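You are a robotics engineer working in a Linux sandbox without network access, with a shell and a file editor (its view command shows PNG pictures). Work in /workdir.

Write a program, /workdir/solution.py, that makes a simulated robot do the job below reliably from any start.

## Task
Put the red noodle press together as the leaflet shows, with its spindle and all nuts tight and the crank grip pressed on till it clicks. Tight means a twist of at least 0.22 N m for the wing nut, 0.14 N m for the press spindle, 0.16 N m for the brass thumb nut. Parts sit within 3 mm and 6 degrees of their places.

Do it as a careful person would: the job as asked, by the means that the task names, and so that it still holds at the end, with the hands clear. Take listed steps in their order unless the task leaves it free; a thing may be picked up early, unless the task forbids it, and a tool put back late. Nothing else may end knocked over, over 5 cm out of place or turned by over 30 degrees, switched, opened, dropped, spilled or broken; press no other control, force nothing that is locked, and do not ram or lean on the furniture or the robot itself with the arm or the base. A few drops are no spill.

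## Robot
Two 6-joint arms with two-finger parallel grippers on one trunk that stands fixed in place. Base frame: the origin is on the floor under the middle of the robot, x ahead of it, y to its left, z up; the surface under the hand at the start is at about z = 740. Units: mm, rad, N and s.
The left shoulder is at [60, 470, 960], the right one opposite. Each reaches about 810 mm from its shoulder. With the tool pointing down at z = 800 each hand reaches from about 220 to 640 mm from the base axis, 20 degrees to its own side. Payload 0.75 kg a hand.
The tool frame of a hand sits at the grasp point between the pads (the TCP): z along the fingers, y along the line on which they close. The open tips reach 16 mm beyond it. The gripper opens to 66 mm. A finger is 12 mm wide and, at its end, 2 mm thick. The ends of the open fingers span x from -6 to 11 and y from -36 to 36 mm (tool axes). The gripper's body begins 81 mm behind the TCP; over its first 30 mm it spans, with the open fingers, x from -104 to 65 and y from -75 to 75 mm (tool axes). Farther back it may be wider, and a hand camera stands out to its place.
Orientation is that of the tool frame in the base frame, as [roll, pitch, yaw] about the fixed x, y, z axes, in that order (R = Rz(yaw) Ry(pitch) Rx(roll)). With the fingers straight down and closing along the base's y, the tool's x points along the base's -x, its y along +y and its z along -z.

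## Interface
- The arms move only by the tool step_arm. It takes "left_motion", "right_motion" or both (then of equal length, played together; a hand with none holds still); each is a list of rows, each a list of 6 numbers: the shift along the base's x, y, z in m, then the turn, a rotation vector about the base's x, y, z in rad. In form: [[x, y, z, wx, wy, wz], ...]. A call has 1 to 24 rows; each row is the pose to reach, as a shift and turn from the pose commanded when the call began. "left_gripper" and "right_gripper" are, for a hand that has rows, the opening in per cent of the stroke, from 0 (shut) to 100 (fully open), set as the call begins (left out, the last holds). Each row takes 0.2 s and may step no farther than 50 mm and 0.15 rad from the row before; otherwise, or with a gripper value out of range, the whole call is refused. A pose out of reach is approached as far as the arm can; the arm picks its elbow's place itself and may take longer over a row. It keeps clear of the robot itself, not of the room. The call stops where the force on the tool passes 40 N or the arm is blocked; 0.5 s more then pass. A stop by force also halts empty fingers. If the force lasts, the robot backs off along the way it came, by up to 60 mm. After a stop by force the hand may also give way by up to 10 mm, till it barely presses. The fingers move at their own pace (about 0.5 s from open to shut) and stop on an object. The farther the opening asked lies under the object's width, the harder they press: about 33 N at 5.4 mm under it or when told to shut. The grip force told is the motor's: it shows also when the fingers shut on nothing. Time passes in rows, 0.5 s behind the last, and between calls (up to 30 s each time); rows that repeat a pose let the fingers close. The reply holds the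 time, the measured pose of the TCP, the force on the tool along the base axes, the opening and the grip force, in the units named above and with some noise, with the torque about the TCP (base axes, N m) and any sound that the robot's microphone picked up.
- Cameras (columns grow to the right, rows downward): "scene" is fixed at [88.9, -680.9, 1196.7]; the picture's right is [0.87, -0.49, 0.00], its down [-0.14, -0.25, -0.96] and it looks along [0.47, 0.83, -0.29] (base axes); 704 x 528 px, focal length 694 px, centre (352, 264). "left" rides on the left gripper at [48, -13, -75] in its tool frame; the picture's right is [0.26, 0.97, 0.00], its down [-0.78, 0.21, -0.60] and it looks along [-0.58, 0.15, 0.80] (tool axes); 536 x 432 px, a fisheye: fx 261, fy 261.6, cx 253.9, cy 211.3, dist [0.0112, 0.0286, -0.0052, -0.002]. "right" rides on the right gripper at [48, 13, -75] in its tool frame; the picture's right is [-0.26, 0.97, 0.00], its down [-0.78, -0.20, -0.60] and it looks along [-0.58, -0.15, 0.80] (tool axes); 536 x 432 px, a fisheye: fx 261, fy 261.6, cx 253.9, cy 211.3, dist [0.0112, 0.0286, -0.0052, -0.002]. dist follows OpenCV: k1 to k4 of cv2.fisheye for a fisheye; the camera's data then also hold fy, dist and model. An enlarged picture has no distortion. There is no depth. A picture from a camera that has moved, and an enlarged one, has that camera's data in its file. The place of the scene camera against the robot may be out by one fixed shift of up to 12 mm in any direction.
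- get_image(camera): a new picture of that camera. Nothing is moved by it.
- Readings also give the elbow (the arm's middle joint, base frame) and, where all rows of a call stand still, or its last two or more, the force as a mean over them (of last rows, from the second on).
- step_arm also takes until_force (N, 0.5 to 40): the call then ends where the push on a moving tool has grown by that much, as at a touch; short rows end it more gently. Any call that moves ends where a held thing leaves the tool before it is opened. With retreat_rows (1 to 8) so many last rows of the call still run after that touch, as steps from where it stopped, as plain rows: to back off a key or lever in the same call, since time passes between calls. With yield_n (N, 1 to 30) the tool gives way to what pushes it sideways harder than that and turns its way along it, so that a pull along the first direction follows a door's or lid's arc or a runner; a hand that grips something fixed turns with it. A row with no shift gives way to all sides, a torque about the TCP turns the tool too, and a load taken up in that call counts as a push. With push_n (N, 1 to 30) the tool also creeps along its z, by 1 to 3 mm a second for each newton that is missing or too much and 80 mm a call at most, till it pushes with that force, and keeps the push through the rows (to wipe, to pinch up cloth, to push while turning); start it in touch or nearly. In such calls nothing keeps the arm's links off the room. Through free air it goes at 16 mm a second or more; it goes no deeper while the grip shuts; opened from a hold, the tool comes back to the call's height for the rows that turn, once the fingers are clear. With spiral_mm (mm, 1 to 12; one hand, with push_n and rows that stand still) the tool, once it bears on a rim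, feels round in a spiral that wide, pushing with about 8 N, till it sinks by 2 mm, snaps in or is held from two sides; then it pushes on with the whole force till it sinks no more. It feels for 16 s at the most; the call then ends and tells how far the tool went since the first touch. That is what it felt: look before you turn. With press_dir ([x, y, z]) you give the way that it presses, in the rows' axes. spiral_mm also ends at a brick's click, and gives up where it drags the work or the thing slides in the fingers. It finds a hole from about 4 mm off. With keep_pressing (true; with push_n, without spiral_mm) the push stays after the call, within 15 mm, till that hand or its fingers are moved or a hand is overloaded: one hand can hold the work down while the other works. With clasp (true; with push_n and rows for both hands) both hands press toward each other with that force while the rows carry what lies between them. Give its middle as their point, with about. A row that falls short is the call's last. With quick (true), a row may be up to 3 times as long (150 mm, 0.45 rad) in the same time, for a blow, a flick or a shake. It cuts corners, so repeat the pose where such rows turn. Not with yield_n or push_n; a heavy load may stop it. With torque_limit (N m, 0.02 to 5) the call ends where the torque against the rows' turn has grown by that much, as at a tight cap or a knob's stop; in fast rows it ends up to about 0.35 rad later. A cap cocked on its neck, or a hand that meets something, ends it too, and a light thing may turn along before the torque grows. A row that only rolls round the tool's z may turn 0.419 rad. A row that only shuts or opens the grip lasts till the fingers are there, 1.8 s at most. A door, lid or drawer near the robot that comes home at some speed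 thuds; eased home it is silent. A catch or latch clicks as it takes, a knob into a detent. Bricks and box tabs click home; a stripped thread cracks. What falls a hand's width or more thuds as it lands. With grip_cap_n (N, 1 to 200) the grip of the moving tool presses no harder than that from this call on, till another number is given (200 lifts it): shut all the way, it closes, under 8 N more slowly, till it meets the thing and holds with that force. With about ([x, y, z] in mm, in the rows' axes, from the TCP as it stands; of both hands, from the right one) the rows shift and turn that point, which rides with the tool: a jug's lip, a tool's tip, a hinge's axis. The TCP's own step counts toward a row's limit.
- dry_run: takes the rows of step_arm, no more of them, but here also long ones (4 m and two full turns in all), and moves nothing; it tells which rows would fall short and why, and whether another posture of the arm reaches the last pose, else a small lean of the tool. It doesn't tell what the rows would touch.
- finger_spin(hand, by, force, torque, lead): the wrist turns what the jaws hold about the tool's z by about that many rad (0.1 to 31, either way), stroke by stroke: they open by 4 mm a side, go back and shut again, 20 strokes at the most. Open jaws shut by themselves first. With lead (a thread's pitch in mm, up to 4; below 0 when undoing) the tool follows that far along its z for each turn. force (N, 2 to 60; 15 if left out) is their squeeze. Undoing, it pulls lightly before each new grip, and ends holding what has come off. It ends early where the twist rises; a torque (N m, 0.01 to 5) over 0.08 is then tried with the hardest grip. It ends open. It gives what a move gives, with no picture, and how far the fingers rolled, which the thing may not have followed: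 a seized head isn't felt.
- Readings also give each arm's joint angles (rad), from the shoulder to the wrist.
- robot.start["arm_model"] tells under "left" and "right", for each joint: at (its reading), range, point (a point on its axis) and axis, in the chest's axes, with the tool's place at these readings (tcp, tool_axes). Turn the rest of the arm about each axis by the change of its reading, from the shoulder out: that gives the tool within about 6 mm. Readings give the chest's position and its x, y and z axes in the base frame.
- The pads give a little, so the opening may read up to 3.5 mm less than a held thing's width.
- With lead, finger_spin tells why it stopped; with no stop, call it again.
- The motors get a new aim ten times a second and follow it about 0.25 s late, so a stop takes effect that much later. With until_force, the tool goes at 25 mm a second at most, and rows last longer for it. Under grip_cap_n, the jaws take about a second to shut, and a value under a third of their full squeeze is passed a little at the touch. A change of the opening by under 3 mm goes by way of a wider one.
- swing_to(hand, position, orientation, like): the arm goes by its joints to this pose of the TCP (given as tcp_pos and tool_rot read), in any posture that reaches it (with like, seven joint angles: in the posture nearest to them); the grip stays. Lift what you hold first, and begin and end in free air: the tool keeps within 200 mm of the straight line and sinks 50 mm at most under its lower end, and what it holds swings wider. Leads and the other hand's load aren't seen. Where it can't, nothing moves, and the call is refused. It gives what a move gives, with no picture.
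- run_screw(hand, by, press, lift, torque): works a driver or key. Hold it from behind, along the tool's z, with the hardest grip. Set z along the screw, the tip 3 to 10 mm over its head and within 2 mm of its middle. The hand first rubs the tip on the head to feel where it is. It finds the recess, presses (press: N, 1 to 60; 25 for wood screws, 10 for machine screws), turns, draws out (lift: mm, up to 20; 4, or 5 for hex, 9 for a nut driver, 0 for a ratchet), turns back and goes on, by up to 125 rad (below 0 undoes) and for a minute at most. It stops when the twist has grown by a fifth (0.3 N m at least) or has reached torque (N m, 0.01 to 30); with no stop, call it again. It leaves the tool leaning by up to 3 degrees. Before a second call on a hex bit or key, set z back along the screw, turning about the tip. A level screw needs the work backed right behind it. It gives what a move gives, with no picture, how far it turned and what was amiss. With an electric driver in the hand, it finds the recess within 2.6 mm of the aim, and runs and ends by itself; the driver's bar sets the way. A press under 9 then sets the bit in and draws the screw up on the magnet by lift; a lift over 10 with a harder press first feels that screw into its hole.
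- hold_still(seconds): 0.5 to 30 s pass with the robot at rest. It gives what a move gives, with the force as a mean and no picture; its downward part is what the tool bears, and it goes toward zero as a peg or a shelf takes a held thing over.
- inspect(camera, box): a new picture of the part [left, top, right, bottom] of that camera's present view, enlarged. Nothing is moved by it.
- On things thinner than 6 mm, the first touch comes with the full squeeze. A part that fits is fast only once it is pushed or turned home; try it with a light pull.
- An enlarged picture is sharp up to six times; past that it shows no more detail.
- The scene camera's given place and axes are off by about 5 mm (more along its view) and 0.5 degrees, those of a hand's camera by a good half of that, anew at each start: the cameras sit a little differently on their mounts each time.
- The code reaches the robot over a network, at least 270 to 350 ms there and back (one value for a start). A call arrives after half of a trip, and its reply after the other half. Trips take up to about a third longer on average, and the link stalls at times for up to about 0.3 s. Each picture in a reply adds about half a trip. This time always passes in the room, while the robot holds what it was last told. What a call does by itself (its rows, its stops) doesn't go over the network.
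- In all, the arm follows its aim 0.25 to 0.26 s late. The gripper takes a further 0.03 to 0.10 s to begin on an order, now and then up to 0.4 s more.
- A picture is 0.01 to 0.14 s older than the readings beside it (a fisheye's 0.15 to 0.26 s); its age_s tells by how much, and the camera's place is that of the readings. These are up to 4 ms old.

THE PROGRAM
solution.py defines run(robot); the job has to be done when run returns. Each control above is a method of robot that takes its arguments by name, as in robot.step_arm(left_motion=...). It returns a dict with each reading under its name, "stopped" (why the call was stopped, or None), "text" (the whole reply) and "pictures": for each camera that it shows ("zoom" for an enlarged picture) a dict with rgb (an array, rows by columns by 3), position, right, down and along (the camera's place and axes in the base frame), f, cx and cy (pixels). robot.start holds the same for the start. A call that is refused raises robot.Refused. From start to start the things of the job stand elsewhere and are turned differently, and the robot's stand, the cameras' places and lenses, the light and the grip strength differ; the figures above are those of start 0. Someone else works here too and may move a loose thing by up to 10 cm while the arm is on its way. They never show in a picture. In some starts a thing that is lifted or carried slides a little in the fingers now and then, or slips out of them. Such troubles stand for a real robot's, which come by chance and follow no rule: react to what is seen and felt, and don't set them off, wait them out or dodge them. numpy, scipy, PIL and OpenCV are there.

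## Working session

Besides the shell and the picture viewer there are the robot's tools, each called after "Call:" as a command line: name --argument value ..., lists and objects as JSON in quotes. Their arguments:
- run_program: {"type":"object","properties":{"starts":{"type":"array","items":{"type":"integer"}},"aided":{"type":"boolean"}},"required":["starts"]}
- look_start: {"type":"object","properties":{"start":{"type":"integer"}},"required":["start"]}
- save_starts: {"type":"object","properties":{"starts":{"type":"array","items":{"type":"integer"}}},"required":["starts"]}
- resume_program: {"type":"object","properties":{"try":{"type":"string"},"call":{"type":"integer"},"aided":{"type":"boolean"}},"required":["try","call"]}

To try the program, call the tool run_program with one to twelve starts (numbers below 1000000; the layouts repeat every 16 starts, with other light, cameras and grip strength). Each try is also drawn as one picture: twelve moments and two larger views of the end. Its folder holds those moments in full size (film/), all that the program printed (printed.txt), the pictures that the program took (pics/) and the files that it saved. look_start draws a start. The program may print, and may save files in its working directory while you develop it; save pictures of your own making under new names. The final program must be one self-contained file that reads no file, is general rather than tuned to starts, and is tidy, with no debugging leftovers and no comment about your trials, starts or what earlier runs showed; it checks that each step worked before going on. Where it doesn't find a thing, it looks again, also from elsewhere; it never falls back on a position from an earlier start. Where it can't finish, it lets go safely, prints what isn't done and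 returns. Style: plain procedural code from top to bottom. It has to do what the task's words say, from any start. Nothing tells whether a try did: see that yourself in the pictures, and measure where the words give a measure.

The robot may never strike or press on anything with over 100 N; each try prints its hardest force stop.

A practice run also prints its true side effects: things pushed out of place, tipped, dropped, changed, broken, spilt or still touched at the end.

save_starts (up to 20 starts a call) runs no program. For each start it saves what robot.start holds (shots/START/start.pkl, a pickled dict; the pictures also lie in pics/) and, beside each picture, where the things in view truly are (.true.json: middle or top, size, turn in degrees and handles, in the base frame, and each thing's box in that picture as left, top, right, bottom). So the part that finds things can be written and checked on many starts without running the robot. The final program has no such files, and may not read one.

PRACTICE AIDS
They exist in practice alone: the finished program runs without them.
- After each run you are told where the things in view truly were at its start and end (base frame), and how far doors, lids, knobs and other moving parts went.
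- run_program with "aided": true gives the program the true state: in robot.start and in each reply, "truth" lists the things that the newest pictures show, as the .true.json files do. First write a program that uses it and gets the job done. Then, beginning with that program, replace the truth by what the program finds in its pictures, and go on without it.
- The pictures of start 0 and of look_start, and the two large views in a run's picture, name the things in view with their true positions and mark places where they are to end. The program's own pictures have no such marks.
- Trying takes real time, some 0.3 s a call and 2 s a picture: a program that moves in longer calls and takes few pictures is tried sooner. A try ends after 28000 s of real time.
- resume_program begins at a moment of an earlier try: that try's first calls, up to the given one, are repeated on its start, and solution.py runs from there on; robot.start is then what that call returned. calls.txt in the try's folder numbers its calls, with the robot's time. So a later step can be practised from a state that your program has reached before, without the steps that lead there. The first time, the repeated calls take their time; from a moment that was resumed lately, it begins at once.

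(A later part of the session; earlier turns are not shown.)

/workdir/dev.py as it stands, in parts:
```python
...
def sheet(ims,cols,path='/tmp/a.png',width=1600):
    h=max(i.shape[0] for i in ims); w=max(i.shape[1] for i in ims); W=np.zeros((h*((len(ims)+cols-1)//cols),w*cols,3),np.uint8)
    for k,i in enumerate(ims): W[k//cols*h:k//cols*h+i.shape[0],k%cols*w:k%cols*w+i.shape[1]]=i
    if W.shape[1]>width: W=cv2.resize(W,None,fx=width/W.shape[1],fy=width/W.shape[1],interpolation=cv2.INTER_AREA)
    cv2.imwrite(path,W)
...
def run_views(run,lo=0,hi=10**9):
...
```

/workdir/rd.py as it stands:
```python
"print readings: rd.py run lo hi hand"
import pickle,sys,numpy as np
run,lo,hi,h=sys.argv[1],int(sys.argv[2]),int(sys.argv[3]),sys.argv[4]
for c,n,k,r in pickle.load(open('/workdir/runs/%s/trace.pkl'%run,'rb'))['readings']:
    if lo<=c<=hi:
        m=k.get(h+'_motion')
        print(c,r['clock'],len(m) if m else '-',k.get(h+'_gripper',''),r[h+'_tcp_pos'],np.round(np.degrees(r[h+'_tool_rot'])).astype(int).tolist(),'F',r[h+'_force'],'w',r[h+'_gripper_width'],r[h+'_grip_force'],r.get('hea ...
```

```bash
cd /workdir; awk '$1>=625 && $1<=690' runs/027_start81/log.txt | cut -c1-140 | head -64; tail -22 runs/027_start81/log.txt | cut -c1-140 | grep -v "\^\^\|~~"
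```

```text
 626 1325.1     fit in sight_on_thread 0.63 [0.1, 0.1, -0.1] [-0.0, -0.1, 0.0] sd [0.1, 0.2, 0.0]
 626 1325.1   sight_on_thread [0.4, -0.4, -0.5] yaw 38
 627 1329.7   turn 95 F[-2.4, -7.7, 0.3] Mz0.29 w27.1 dz3.1 
 628 1332.0   set_grip 40 -> 40.0
 629 1332.0     fit in sight_on_thread 0.54 [-1.4, -1.7, 0.3] [-0.0, -0.0, -1.4] sd [0.2, 0.1, 0.0]
 629 1332.0   sight_on_thread [-1.0, -2.1, -0.2] yaw 81
 631 1335.1     fit in sight_press 0.57 [-1.2, -1.8, 0.9] [-0.0, 0.1, 0.1] sd [0.3, 0.1, 0.2]
 631 1335.1     fit in sight_seated 0.57 [0.3, -0.1, -0.0] [-0.0, 0.3, 0.0] sd [0.7, 0.2, 0.2]
 631 1335.1     fit in sight_seated 0.57 [0.4, -0.3, -1.2] [0.0, 0.2, 0.0] sd [0.7, 0.2, 0.2]
 631 1335.1   sight_seated spindle True [0.6, -0.4, -1.2] lean 0.2 yaw -98.7 
 631 1335.1 == saved spindle at call 631
 631 1335.1 TAKE wheel cost 3.1 right z[0.5, 0.5, -0.7] at [577.7, -217.7, 740.0] [-0.0, -0.0, -122.4] to [514.9, -32.0, 1018.9] [-0.0, -0.0
 634 1346.0     fit in sight_part 0.66 [-0.6, -1.1, -0.3] [-0.1, -0.1, -0.3] sd [0.1, 0.1, 0.1]
 642 1356.1   settle miss 1.05/0.9 F[3.4, 0.8, -2.7]
 643 1357.7   set_grip 0 -> 24.6
 646 1365.2     fit in sight_load 0.65 [1.6, 0.5, 1.8] [0.3, 0.1, 1.0] sd [0.1, 0.1, 0.1]
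 646 1365.2     fit in sight_press 0.56 [0.3, -0.0, -1.5] [0.1, -0.5, -0.5] sd [0.2, 0.3, 0.4]
 646 1365.2     fit in aim_load 0.52 [-0.2, -0.1, 0.0] [0.0, 0.0, 0.3] sd [0.1, 0.2, 0.2]
 648 1369.3   settle miss 0.58/0.6 F[8.8, 6.8, 1.7]
 649 1371.1   lower 38.5>26.5 behind 0.7 side [-0.6, 0.7] F[9.4, 7.4, 1.7]
 650 1372.9   lower 26.5>12.5 behind 9.8 side [-0.5, 1.0] F[7.4, 5.9, 4.8]
 651 1378.1   feel_round r1.2 behind 8.4 side [-0.5, -0.9] F[-8.8, -6.5, -1.3]
 652 1383.3   feel_round r1.2 behind 8.3 side [0.0, -0.0] F[-0.9, 0.0, 2.7]
 653 1388.8   feel_round r1.2 behind 8.4 side [0.0, 0.9] F[-0.3, -1.4, 1.6]
 654 1394.0   feel_round r2.5 behind 8.2 side [0.6, 1.2] F[3.2, 2.0, 4.2]
 656 1395.8     fit in sight_load 0.64 [-0.1, -0.3, 0.1] [-3.9, 1.9, -0.1] sd [0.1, 0.1, 0.1]
 656 1395.8     fit in sight_press 0.56 [0.3, -0.3, -1.5] [0.1, -0.5, -0.6] sd [0.3, 0.3, 0.4]
 656 1395.8     fit in aim_load 0.59 [-0.1, -0.1, 0.1] [0.0, 0.0, 0.2] sd [0.1, 0.2, 0.2]
 663 1405.1   settle miss 1.11/0.6 F[-8.0, -5.5, -4.4]
 664 1406.9   lower 38.5>26.5 behind 3.8 side [0.4, 0.3] F[1.8, 1.3, 2.1]
 665 1408.7   lower 26.5>12.5 behind 9.5 side [1.8, 0.6] F[1.8, 0.1, 9.4]
 666 1414.0   feel_round r1.2 behind 8.6 side [0.3, 0.3] F[-6.7, -4.7, 0.5]
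 667 1419.2   feel_round r1.2 behind 8.6 side [0.2, 0.1] F[-3.9, -4.7, 0.5]
 668 1424.6   feel_round r1.2 behind 8.5 side [0.1, 0.6] F[-6.7, -5.7, 0.4]
 669 1429.8   feel_round r2.5 behind 8.2 side [-0.1, 0.4] F[-2.6, -3.1, 1.3]
 671 1431.6     fit in sight_load 0.65 [0.1, -0.3, -0.3] [-1.2, 0.5, -4.0] sd [0.1, 0.1, 0.1]
 671 1431.6     fit in sight_press 0.56 [0.2, -0.3, -1.7] [0.1, -0.5, -0.6] sd [0.2, 0.3, 0.3]
 671 1431.6     fit in aim_load 0.60 [-0.1, -0.1, 0.1] [0.0, 0.0, 0.6] sd [0.1, 0.2, 0.2]
 675 1438.1   settle miss 0.76/0.6 F[-7.0, -3.8, -4.6]
 676 1439.9   lower 38.5>26.5 behind 1.4 side [0.7, 0.4] F[2.3, 1.6, 2.6]
 677 1441.7   lower 26.5>12.5 behind 8.8 side [0.8, 0.6] F[1.6, -1.8, 9.6]
 678 1446.9   feel_round r1.2 behind 8.5 side [0.3, -0.0] F[-4.1, -3.2, 2.3]
 679 1452.2   feel_round r1.2 behind 8.2 side [0.2, -0.1] F[-5.2, -5.2, 2.5]
 680 1457.6   feel_round r1.2 behind 8.2 side [0.0, 0.8] F[-1.5, -0.8, 2.3]
 681 1462.8   feel_round r2.5 behind 8.4 side [-0.3, 0.2] F[0.4, 0.5, 3.1]
 682 1464.7 PRINT wheel: the wheel doesn't go into its seat
 684 1466.1     fit in sight_load 0.65 [-0.3, 0.0, 0.3] [-1.8, 0.6, -0.3] sd [0.1, 0.1, 0.1]
 684 1466.1     fit in sight_press 0.50 [0.2, -0.2, -1.2] [0.1, -0.4, -0.5] sd [0.2, 0.3, 0.4]
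 684 1466.1     fit in aim_load 0.50 [-0.1, -0.0, 0.0] [0.0, 0.0, 0.5] sd [0.1, 0.2, 0.2]
  File "solution.py", line 1564, in insert
    behind = feel_round(job, arm, goal, stop, radius)
  File "solution.py", line 2215, in outer
    result = inner(*a, **k)
  File "solution.py", line 1548, in feel_round
    go(job, arm, path, since=path[0])
  File "solution.py", line 665, in go
    reply = drive(job, arm, path, opening, **options)
  File "solution.py", line 649, in drive
    reply = take_readings(job, job["robot"].step_arm(**{arm["hand"] + "_motion": motion}, **options))
  File "solution.py", line 2155, in call
    r = getattr(self.robot, name)(**k)
Refused: row 1 steps farther than a row can; nothing moved
```

```bash
cd /workdir
python3 - <<'E'
from dev import *
V=run_views('runs/027_start95',166,266); ims=[]
for c in (168,171,174,262,264,266):
    c=min(V,key=lambda k:abs(k-c)); ims.append(cv2.resize(V[c]['rgb'][:,:,::-1],(536,536))); cv2.putText(ims[-1],str(c),(5,25),0,1,(0,255,255),2)
for f in ('0626','0629','0646'): ims.append(cv2.resize(cv2.imread(sorted(glob.glob('runs/027_start81/fits/%s*'%f))[-1]),(536,536)))
sheet(ims,3)
E
```

```text
(no output)
```

View /tmp/a.png

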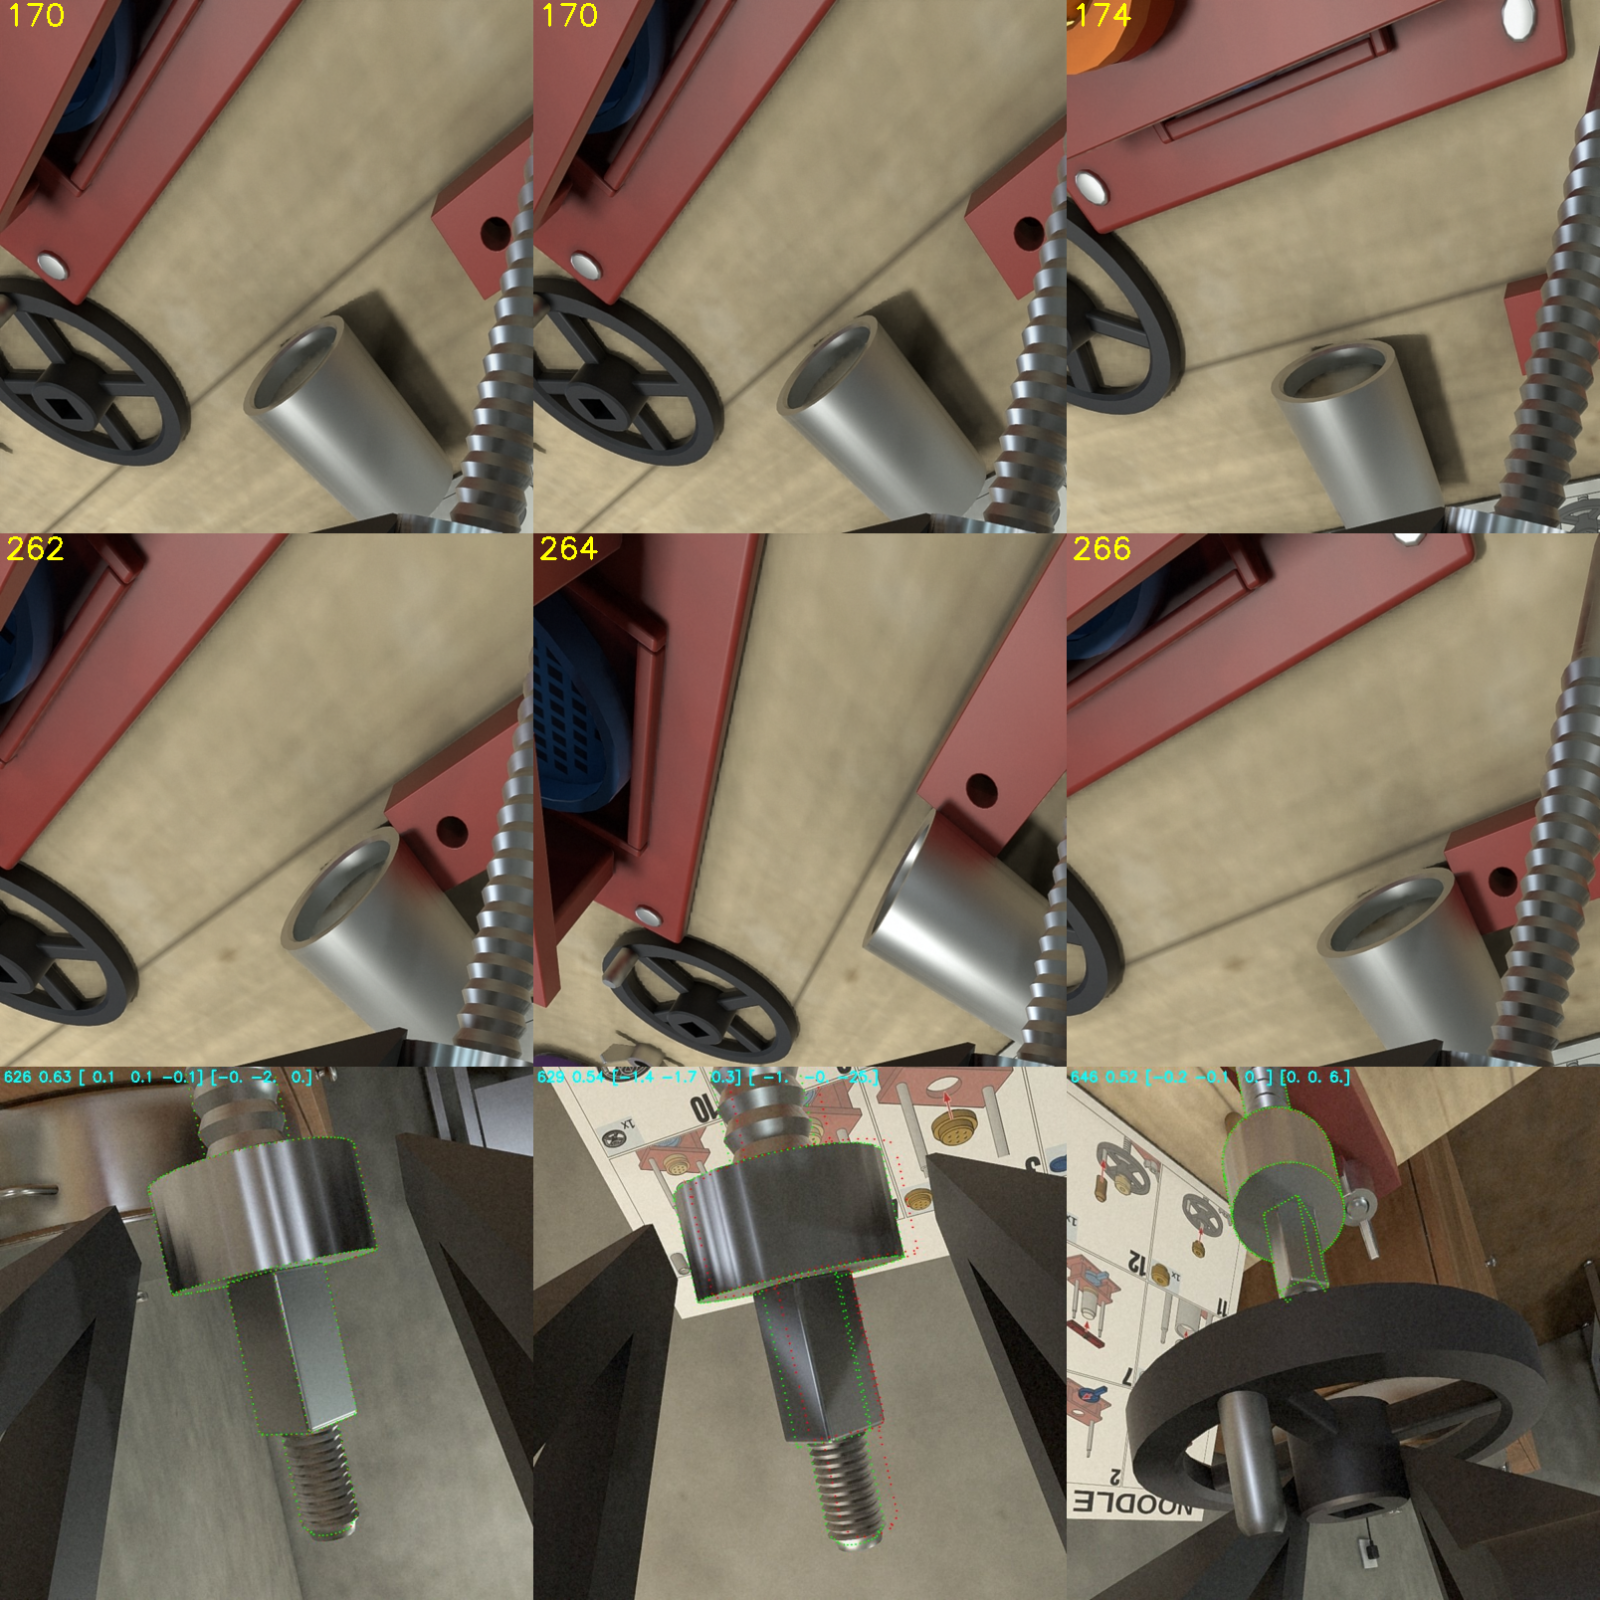

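```bash
cd /workdir; ls; wc -l src/*
```

```text
bench.py
build.sh
dev.py
devsrc
dry.py
edit.py
mont.py
pics
plan_view.py
rd.py
runs
shots
solution.py
src
start0
summ.sh
    73 src/a_base.py
    68 src/b_shapes.py
   187 src/c_fit.py
    96 src/d_parts.py
   153 src/e_arm.py
   210 src/f_move.py
   121 src/g_look.py
   288 src/h_survey.py
   224 src/i_plan.py
   246 src/j_handle.py
   161 src/k_screw.py
    26 src/kin0.py
   175 src/l_rake.py
   139 src/m_job.py
  2167 total
```

```bash
cd /workdir; cat src/a_base.py src/d_parts.py src/e_arm.py
```

```text
"""Assemble the noodle press with two soft arms, guided by their hand cameras.

Lengths are in mm, angles in rad, poses are 4 x 4 matrices.
"""
import cv2
import numpy as np
from scipy.optimize import least_squares
from scipy.sparse.csgraph import dijkstra
from scipy.spatial import ConvexHull
from scipy.spatial.transform import Rotation

TABLE = 740.0
HANDS = ("left", "right")
UP = np.array([0.0, 0.0, 1.0])
DEG = np.pi / 180


# ---------------------------------------------------------------- poses

def frame(position=(0, 0, 0), turn=(0, 0, 0)):
    """The pose with this position and rotation vector."""
    pose = np.eye(4)
    pose[:3, :3] = cv2.Rodrigues(np.array(turn, float))[0]
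    pose[:3, 3] = position
    return pose


def upright(x, y, z, yaw=0.0):
    return frame((x, y, z), (0, 0, yaw))


def inverse(pose):
    back = np.eye(4)
    back[:3, :3] = pose[:3, :3].T
    back[:3, 3] = -pose[:3, :3].T @ pose[:3, 3]
    return back


def carry(pose, points):
    return np.asarray(points, float) @ pose[:3, :3].T + pose[:3, 3]


def rotation_vector(pose):
    return Rotation.from_matrix(pose[:3, :3]).as_rotvec()


def yaw_of(pose):
    return np.arctan2(pose[1, 0] - pose[0, 1], pose[0, 0] + pose[1, 1])


def lean_of(pose):
    return np.arccos(np.clip(pose[2, 2], -1, 1))


def standing(pose):
    return lean_of(pose) < 25 * DEG


def wrap(angle, period=2 * np.pi):
    return (angle + period / 2) % period - period / 2


def about(pivot, shift=(0, 0, 0), turn=(0, 0, 0)):
    """The motion that turns about the pivot and then shifts."""
    motion = frame(turn=turn)
    motion[:3, 3] = np.asarray(pivot) + shift - motion[:3, :3] @ pivot
    return motion


def length(vector):
    return np.linalg.norm(vector, axis=-1)


# ---------------------------------------------------------------- the things of the job
# Each stands upright on z = 0 of its own frame. The stand's x points away from the robot.

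POST_Y = 58.0
SQUARE = [(1, 1), (1, -1), (-1, -1), (-1, 1)]
ON_EDGE = frame(turn=(np.pi / 2, 0, 0))
WING = [(7, 2.1), (18.6, 8.3), (19.8, 18.5), (16.5, 21.6), (6.6, 12)]

CORES = {
    "sieve": shape(lathe([(35, 0), (35, 14)]), circle(31.5, 14)),
    "die": lathe([(20.3, 0), (20.3, 6), (27, 6), (27, 16), (20.8, 16), (20.8, 25.5), (18.8, 28)], rims=[0, 2, 3, 5, 6]),
    "ring": hoop(21.3, 27, 0, 6.8),
    "barrel": shape(lathe([(26, 0), (26, 75)]), circle(22.7, 75)),
    "piston": lathe([(19.5, 0), (21, 1.8), (21, 33.1), (20.3, 34)], rims=[1, 2]),
    "cross head": shape(lathe([(12, 16), (12, 20)]), circle(7.3, 20)),
    "wing nut": shape(lathe([(8, 0), (8, 12)]), circle(4.7, 12)),
    "spindle": shape(lathe([(4.3, 0), (5.1, 0.8), (5.1, 22), (5.8, 22), (5.8, 85), (14, 85), (14, 99)], rims=[0, 5, 6]),
                     lathe([(3.85, 120), (3.85, 133), (2.8, 134.3)], rims=[2])),
    "wheel": shape(hoop(38, 45, 0, 10), lathe([(13, 0), (13, 22)], rims=[1])),
    "thumb nut": shape(lathe([(9, 0), (9, 7), (13.4, 7), (13.4, 18), (11.7, 20)], rims=[0, 2, 4]), circle(4.1, 20)),
    "crank grip": shape(lathe([(8, 0), (8, 22), (9, 29.7), (6, 36)], rims=[0, 3]), {"bulges": [(9, 29.7, (0.13, -0.48))]}),
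    "tub": lathe([(26, 0), (26, 56), (28, 56), (28, 68)], rims=[0, 2, 3]),
    "block": shape(box(-30, 30, -30, 30, 0, 49), circle(7.3, 49)),
}
PIN = lathe([(3.2, 10), (3.2, 30)], 40.5, 0)
DOUGH = shape(circle(22.5, 10), circle(22.5, 55), {"solids": lathe([(22, 10), (22, 55)])["solids"] + hoop(22.7, 26, 0, 75)["solids"]})
SHAPES = {
    **CORES,
    "sieve": shape(CORES["sieve"], box(-87.5, -33, -6.8, 6.8, 0, 16.6)),
    "barrel": shape({**hoop(22.7, 26, 0, 75), "solids": []}, DOUGH),
    "cross head": shape(CORES["cross head"], box(-15, 15, -73, 73, 0, 16),
                        circle(4.8, 16, 0, POST_Y), circle(4.8, 16, 0, -POST_Y)),
    "wing nut": shape(CORES["wing nut"],
                      *[prism([(side * x, z) for x, z in WING], -1.7, 1.7, ON_EDGE) for side in (1, -1)]),
    "spindle": shape(CORES["spindle"], box(-4.75, 4.75, -4.75, 4.75, 99, 120)),
    "wheel": shape(CORES["wheel"], PIN,
                   *[line((5.4 * a, 5.4 * b, 22), (5.4 * b, -5.4 * a, 22)) for a, b in SQUARE],
                   *[prism([(12, -3.7), (38.5, -3.7), (38.5, 3.7), (12, 3.7)], 1, 7.6, upright(0, 0, 0, k * np.pi / 2))
                     for k in range(4)]),
    "thumb nut": shape(lathe([(9, 0), (9, 7), (13.4, 7), (13.4, 18), (11.5, 20)], rims=[0]),
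                       *[circle(r, z, lobes=-0.03) for r, z in ((13.6, 7), (13.6, 18), (11.7, 20), (4.1, 20))]),
    "stand": shape(box(-54.7, 54.7, -89.5, 89.5, 0, 8), box(-36, 36, -72, 72, 62.3, 72), circle(21, 72),
                   box(35.7, 39.8, -40.2, 40.2, 8, 14.8),
                   *[lathe([(4.3, 8), (4.3, 10.4)], 43 * a, 78 * b, [1]) for a, b in SQUARE],
                   *[piece for side in (1, -1) for piece in (
                       box(-29.6, 29.6, side * 50.3, side * 65.3, 8, 62.3),
                       box(-39.8, 35.5, side * 36.5, side * 40.2, 8, 14.8),
                       lathe([(6.3, 72), (6.3, 200.2), (3.7, 200.2), (3.7, 229), (2.9, 230)],
                             0, side * POST_Y, [0, 1, 4]))]),
}
# The turn after which a thing looks the same again; round things aren't listed.
PERIODS = {"sieve": 2 * np.pi, "cross head": np.pi, "wing nut": np.pi, "spindle": np.pi / 2,
           "wheel": 2 * np.pi, "thumb nut": np.pi / 4, "block": np.pi / 2, "stand": np.pi}
# How a fallen part lies: the point of its axis over its spot, that point's height, and the axis' rise.
FALLEN = {"barrel": (37.5, 26, 0), "piston": (17, 21, 0), "wing nut": (10, 8, 0), "spindle": (67, 12, 6 * DEG),
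          "thumb nut": (12, 13.2, 0), "crank grip": (18, 8.6, 2 * DEG)}
# Brightness, redness and blueness against the table, the plainest things first.
TINTS = {"sieve": (-0.38, -0.4, 0.51), "wheel": (-0.8, -0.06, 0.15), "cross head": (-0.54, 0.47, 0.11),
         "ring": (-0.25, 0.4, -0.36), "die": (0.11, 0.06, -0.36), "piston": (0.32, -0.09, 0.12),
         "barrel": (-0.13, -0.04, 0.07), "thumb nut": (-0.19, 0.1, -0.41), "block": (-0.16, 0.08, -0.11),
         "crank grip": (-0.27, 0.07, -0.13), "wing nut": (-0.19, -0.05, 0.1)}
SEARCH_ORDER = tuple(TINTS) + ("spindle",)
# The leaflet's order. Each part has its mate, its seat in the mate's frame, and how far it goes in.
SEATS = {
    "sieve": ("stand", (0, 0, 8), 0),
    "die": ("stand", (0, 0, 66), 6),
    "ring": ("die", (0, 0, 16), 12),
    "barrel": ("die", (0, 0, 22.8), 5.2),
    "piston": ("barrel", (0, 0, 55), 20),
    "cross head": ("stand", (0, 0, 200.2), 30),
    "wing nut 1": ("stand", (0, POST_Y, 216.2), 14),
    "wing nut 2": ("stand", (0, -POST_Y, 216.2), 14),
    "spindle": ("cross head", (0, 0, -20), 40),
    "wheel": ("spindle", (0, 0, 98.7), 35.5),
    "thumb nut": ("spindle", (0, 0, 120.5), 14),
    "crank grip": ("wheel", (40.5, 0, 10), 20),
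}
PARTS = tuple(SEATS)
# The pitch of each thread, and how far above its seat the part meets it.
THREADS = {"wing nut": (1.25, 8.0), "spindle": (4.0, 12.0), "thumb nut": (1.25, 8.0)}
CATCH = 2.5  # how far above its seat the crank grip meets its catch


def kind_of(name):
    return name.rstrip(" 0123456789")


def bodies_of(job, without=()):
    """(shape, pose) of all things that stand on the table or sit on the press."""
    return [(SHAPES[kind_of(name)], pose) for name, pose in job["things"].items() if name not in without]


def press_bodies(job, without=None):
    return [(SHAPES[kind_of(name)], job["things"][name]) for name in ["stand"] + job["fitted"] if name != without]


# ---------------------------------------------------------------- the arm and the room it needs
# Joints: waist, shoulder, elbow, forearm roll, wrist pitch, wrist roll.

UPPER_ARM, FOREARM, HAND = np.array([59.55, 0, 300]), 300.0, 199.74
JOINT_AXES = (2, 1, 1, 2, 1, 2)
JOINT_LOW = np.array([-2.6, -1.6, 0.5, -2.85, 0.25, -2.85])
JOINT_HIGH = np.array([2.6, 1.16, 2.9, 2.85, 2.05, 2.85])
STROKE = 66.0
DECK = (181.0, 837.0)  # front and top of the plate that the arms stand on
TIP = np.array([2.6, 0.0, 16.0])


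def turning(axis, angles):
    """Poses turned by the angles about one of the coordinate axes."""
    poses = np.tile(np.eye(4), np.shape(angles) + (1, 1))
    a, b = (axis + 1) % 3, (axis + 2) % 3
    poses[..., a, a] = poses[..., b, b] = np.cos(angles)
    poses[..., b, a] = np.sin(angles)
    poses[..., a, b] = -poses[..., b, a]
    return poses


def links(arm, joints):
    """The frame behind each joint, and last that of the tool."""
    frames, pose = [], frame(arm["shoulder"])
    for index, reach in enumerate((0 * UP, UPPER_ARM, FOREARM * UP, 0 * UP, 0 * UP, HAND * UP)):
        frames.append(pose @ turning(JOINT_AXES[index], joints[..., index]))
        pose = frames[-1] @ frame(reach)
    return frames + [pose]


def tool_at(arm, joints):
    return links(arm, joints)[-1]


def joints_for(arm, poses):
    """The joints that give the tool these poses, with the elbow up and the wrist bent forward."""
    wrist = poses[..., :3, 3] - HAND * poses[..., :3, 2] - arm["shoulder"]
    upper, kink = length(UPPER_ARM), np.arctan2(UPPER_ARM[0], UPPER_ARM[2])
    waist = np.arctan2(wrist[..., 1], wrist[..., 0])
    bend = np.arccos(np.clip((length(wrist) ** 2 - upper ** 2 - FOREARM ** 2) / (2 * upper * FOREARM), -1, 1))
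    rise = (np.arctan2(length(wrist[..., :2]), wrist[..., 2])
            - np.arctan2(FOREARM * np.sin(bend), upper + FOREARM * np.cos(bend)))
    rest = turning(1, -rise - bend) @ turning(2, -waist) @ poses
    return np.stack([waist, rise - kink, bend + kink, np.arctan2(rest[..., 1, 2], rest[..., 0, 2]),
                     np.arccos(np.clip(rest[..., 2, 2], -1, 1)), np.arctan2(rest[..., 2, 1], -rest[..., 2, 0])], -1)


def in_range(joints):
    return np.all((joints > JOINT_LOW) & (joints < JOINT_HIGH), axis=-1)


def strain(joints):
    """A cost for postures in which the arm is nearly stretched or the wrist nearly straight."""
    return (3 * np.maximum(1.15 - joints[..., 2], 0) ** 2 + 3 * np.maximum(0.7 - joints[..., 4], 0) ** 2
            + 0.05 * joints[..., 3] ** 2 + 0.02 * joints[..., 5] ** 2)


def heading(azimuth, tilt):
    """The tool's turn with its fingers tilted from straight down toward the azimuth, camera below."""
    return turning(2, azimuth) @ turning(1, np.pi - np.asarray(tilt))


def shifted(poses, shift):
    poses = np.array(poses) + np.zeros(np.shape(shift)[:-1] + (4, 4))
    poses[..., :3, 3] += shift
    return poses


def rest_pose(arm):
    return shifted(heading(0, 0.3), arm["shoulder"] + (220, 0, 130))


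def other_arm(job, arm):
    return job["arms"][HANDS[1 - HANDS.index(arm["hand"])]]


def finger_corners(opening, z):
    """The corners of both fingers' sections at the given z of the tool."""
    wide = np.interp(z, (-81, -60, -52, 16), (22, 26, 27, 5.6))
    inner, outer = np.interp(z, (-81, 16), (7, 0)), np.interp(z, (-81, -48, 16), (26, 26, 2))
    return np.array([[(TIP[0] + x * wide, side * (opening / 2 + y), z) for x in (-1, 1) for y in (inner, outer)]
                     for side in (1, -1)])


def fingertips(opening):
    """The three edges of each fingertip that the hand's camera sees against the room."""
    edges = (((7.0, 0, 16.4), (-1.6, 0, 16.4)), ((-2.6, 0.1, 15.4), (-10.4, 2.2, -9.6)), ((8.0, 2, 15.4), (13.5, 12, -9.6)))
    return shape(*[line(*[(x, side * (opening / 2 + y), z) for x, y, z in edge]) for edge in edges for side in (1, -1)])


def fingers(opening):
    """The fingers as a shape that hides things, drawn a little thicker than they are."""
    corners = np.concatenate([finger_corners(opening, z) for z in (-81, -52, 16)], 1)
    swell = 1.2 * np.array([(a, b, c) for a, b in SQUARE for c in (1, -1)])
    return shape({"solids": [solid((finger[:, None] + swell).reshape(-1, 3)) for finger in corners]})


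def hand_balls(arm, opening):
    """Balls (x, y, z, radius) in the tool frame that cover the hand."""
    corners = np.stack([finger_corners(opening, z) for z in (16, 9, 2, -6, -14, -23, -32, -41, -50, -60, -70)])
    points = np.concatenate([corners.reshape(-1, 3), corners[:, :, 1::2].mean(2).reshape(-1, 3)])
    rail = [(x, y, -93, 13) for x in (-8, 13) for y in np.linspace(-66, 66, 9)]
    wrist = [(-8, 0, -120, 25), (8, 0, -120, 25), (0, 0, -145, 32), (0, 0, -172, 33), (0, 0, -200, 38), (-48, 0, -127, 20)]
    housing = [(x, y, z, 17) for x, z in ((-72, -130), (-90, -115), (-92, -128)) for y in (-10, 10)]
    camera = [(55, arm["lens"][1, 3], -80, 12), (38, arm["lens"][1, 3], -80, 7)]
    return np.r_[np.c_[points, np.zeros(len(points))], rail, wrist, housing, camera]


def distance_to(bodies, points, reach=90.0):
    """Signed distance of the points from the nearest of the bodies, or the reach where none lies within it."""
    reach = reach + np.zeros(points.shape[:-1])
    nearest = reach.copy()
    for body, pose in bodies:
        middle, half = body["bounds"].mean(0), np.ptp(body["bounds"], axis=0) / 2
        beyond = abs(points - carry(pose, middle)) - abs(pose[:3, :3]) @ half
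        near = np.maximum(np.maximum(beyond[..., 0], beyond[..., 1]), beyond[..., 2]) < reach
        if near.any():
            x, y, z, dx, dy, dz, radius = np.array(body["blocks"], np.float32).T[:, :, None]
            local = carry(inverse(pose), points[near]).astype(np.float32).T
            x, y, z = abs(local[0] - x) - dx, abs(local[1] - y) - dy, abs(local[2] - z) - dz
            aside = np.hypot(np.maximum(x, 0), np.maximum(y, 0)) + np.minimum(np.maximum(x, y), 0) - radius
            gaps = np.hypot(np.maximum(aside, 0), np.maximum(z, 0)) + np.minimum(np.maximum(aside, z), 0)
            nearest[near] = np.minimum(nearest[near], gaps.min(0))
    return nearest


def rim_of(kind, pose):
    return carry(pose, np.concatenate(SHAPES[kind]["edges"])[::7, :3])


def clearance(job, arm, joints, opening, bodies, load=None, enough=24.0):
    """For each posture, the least room between the arm, with its load (name, pose in the tool), and all else."""
    frames = links(arm, joints)
    balls = hand_balls(arm, opening)
    if load:
        points = rim_of(kind_of(load[0]), load[1])
        balls = np.r_[balls, np.c_[points, np.zeros(len(points))]]
    centres = balls[:, :3] @ np.swapaxes(frames[-1][..., :3, :3], -1, -2) + frames[-1][..., None, :3, 3]
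    share = np.array([[0.4], [0.55], [0.7], [0.85]])
    forearm = frames[2][..., None, :3, 3] * (1 - share) + frames[3][..., None, :3, 3] * share
    centres = np.concatenate([centres, forearm], -2)
    radii, tips = np.r_[balls[:, 3], [40] * 4], np.r_[balls[:, 2] > 0, [False] * 4]
    x, y, z = np.moveaxis(carry(inverse(job["things"]["stand"]), centres), -1, 0)
    table, leaflet, cupboard = z + 5.5 * tips, 175 + 0.45 * z - x, np.maximum.reduce([370 - y, z - 260, -60 - x])
    unseen = np.maximum(y + 360, z - 110)
    misread = np.minimum(tool_at(arm, joints - arm["offsets"]) - frames[-1], 0)[..., None, :3, 3]
    deck = ((centres + misread)[..., ::2] - DECK).max(-1)
    parked = length(centres - carry(rest_pose(other_arm(job, arm)), (-20, 0, -90))) - 125
    gaps = np.minimum.reduce([distance_to(bodies, centres, radii + enough), table, leaflet, cupboard, unseen, deck, parked])
    return (gaps + 2.5 * tips - radii).min(-1)
```

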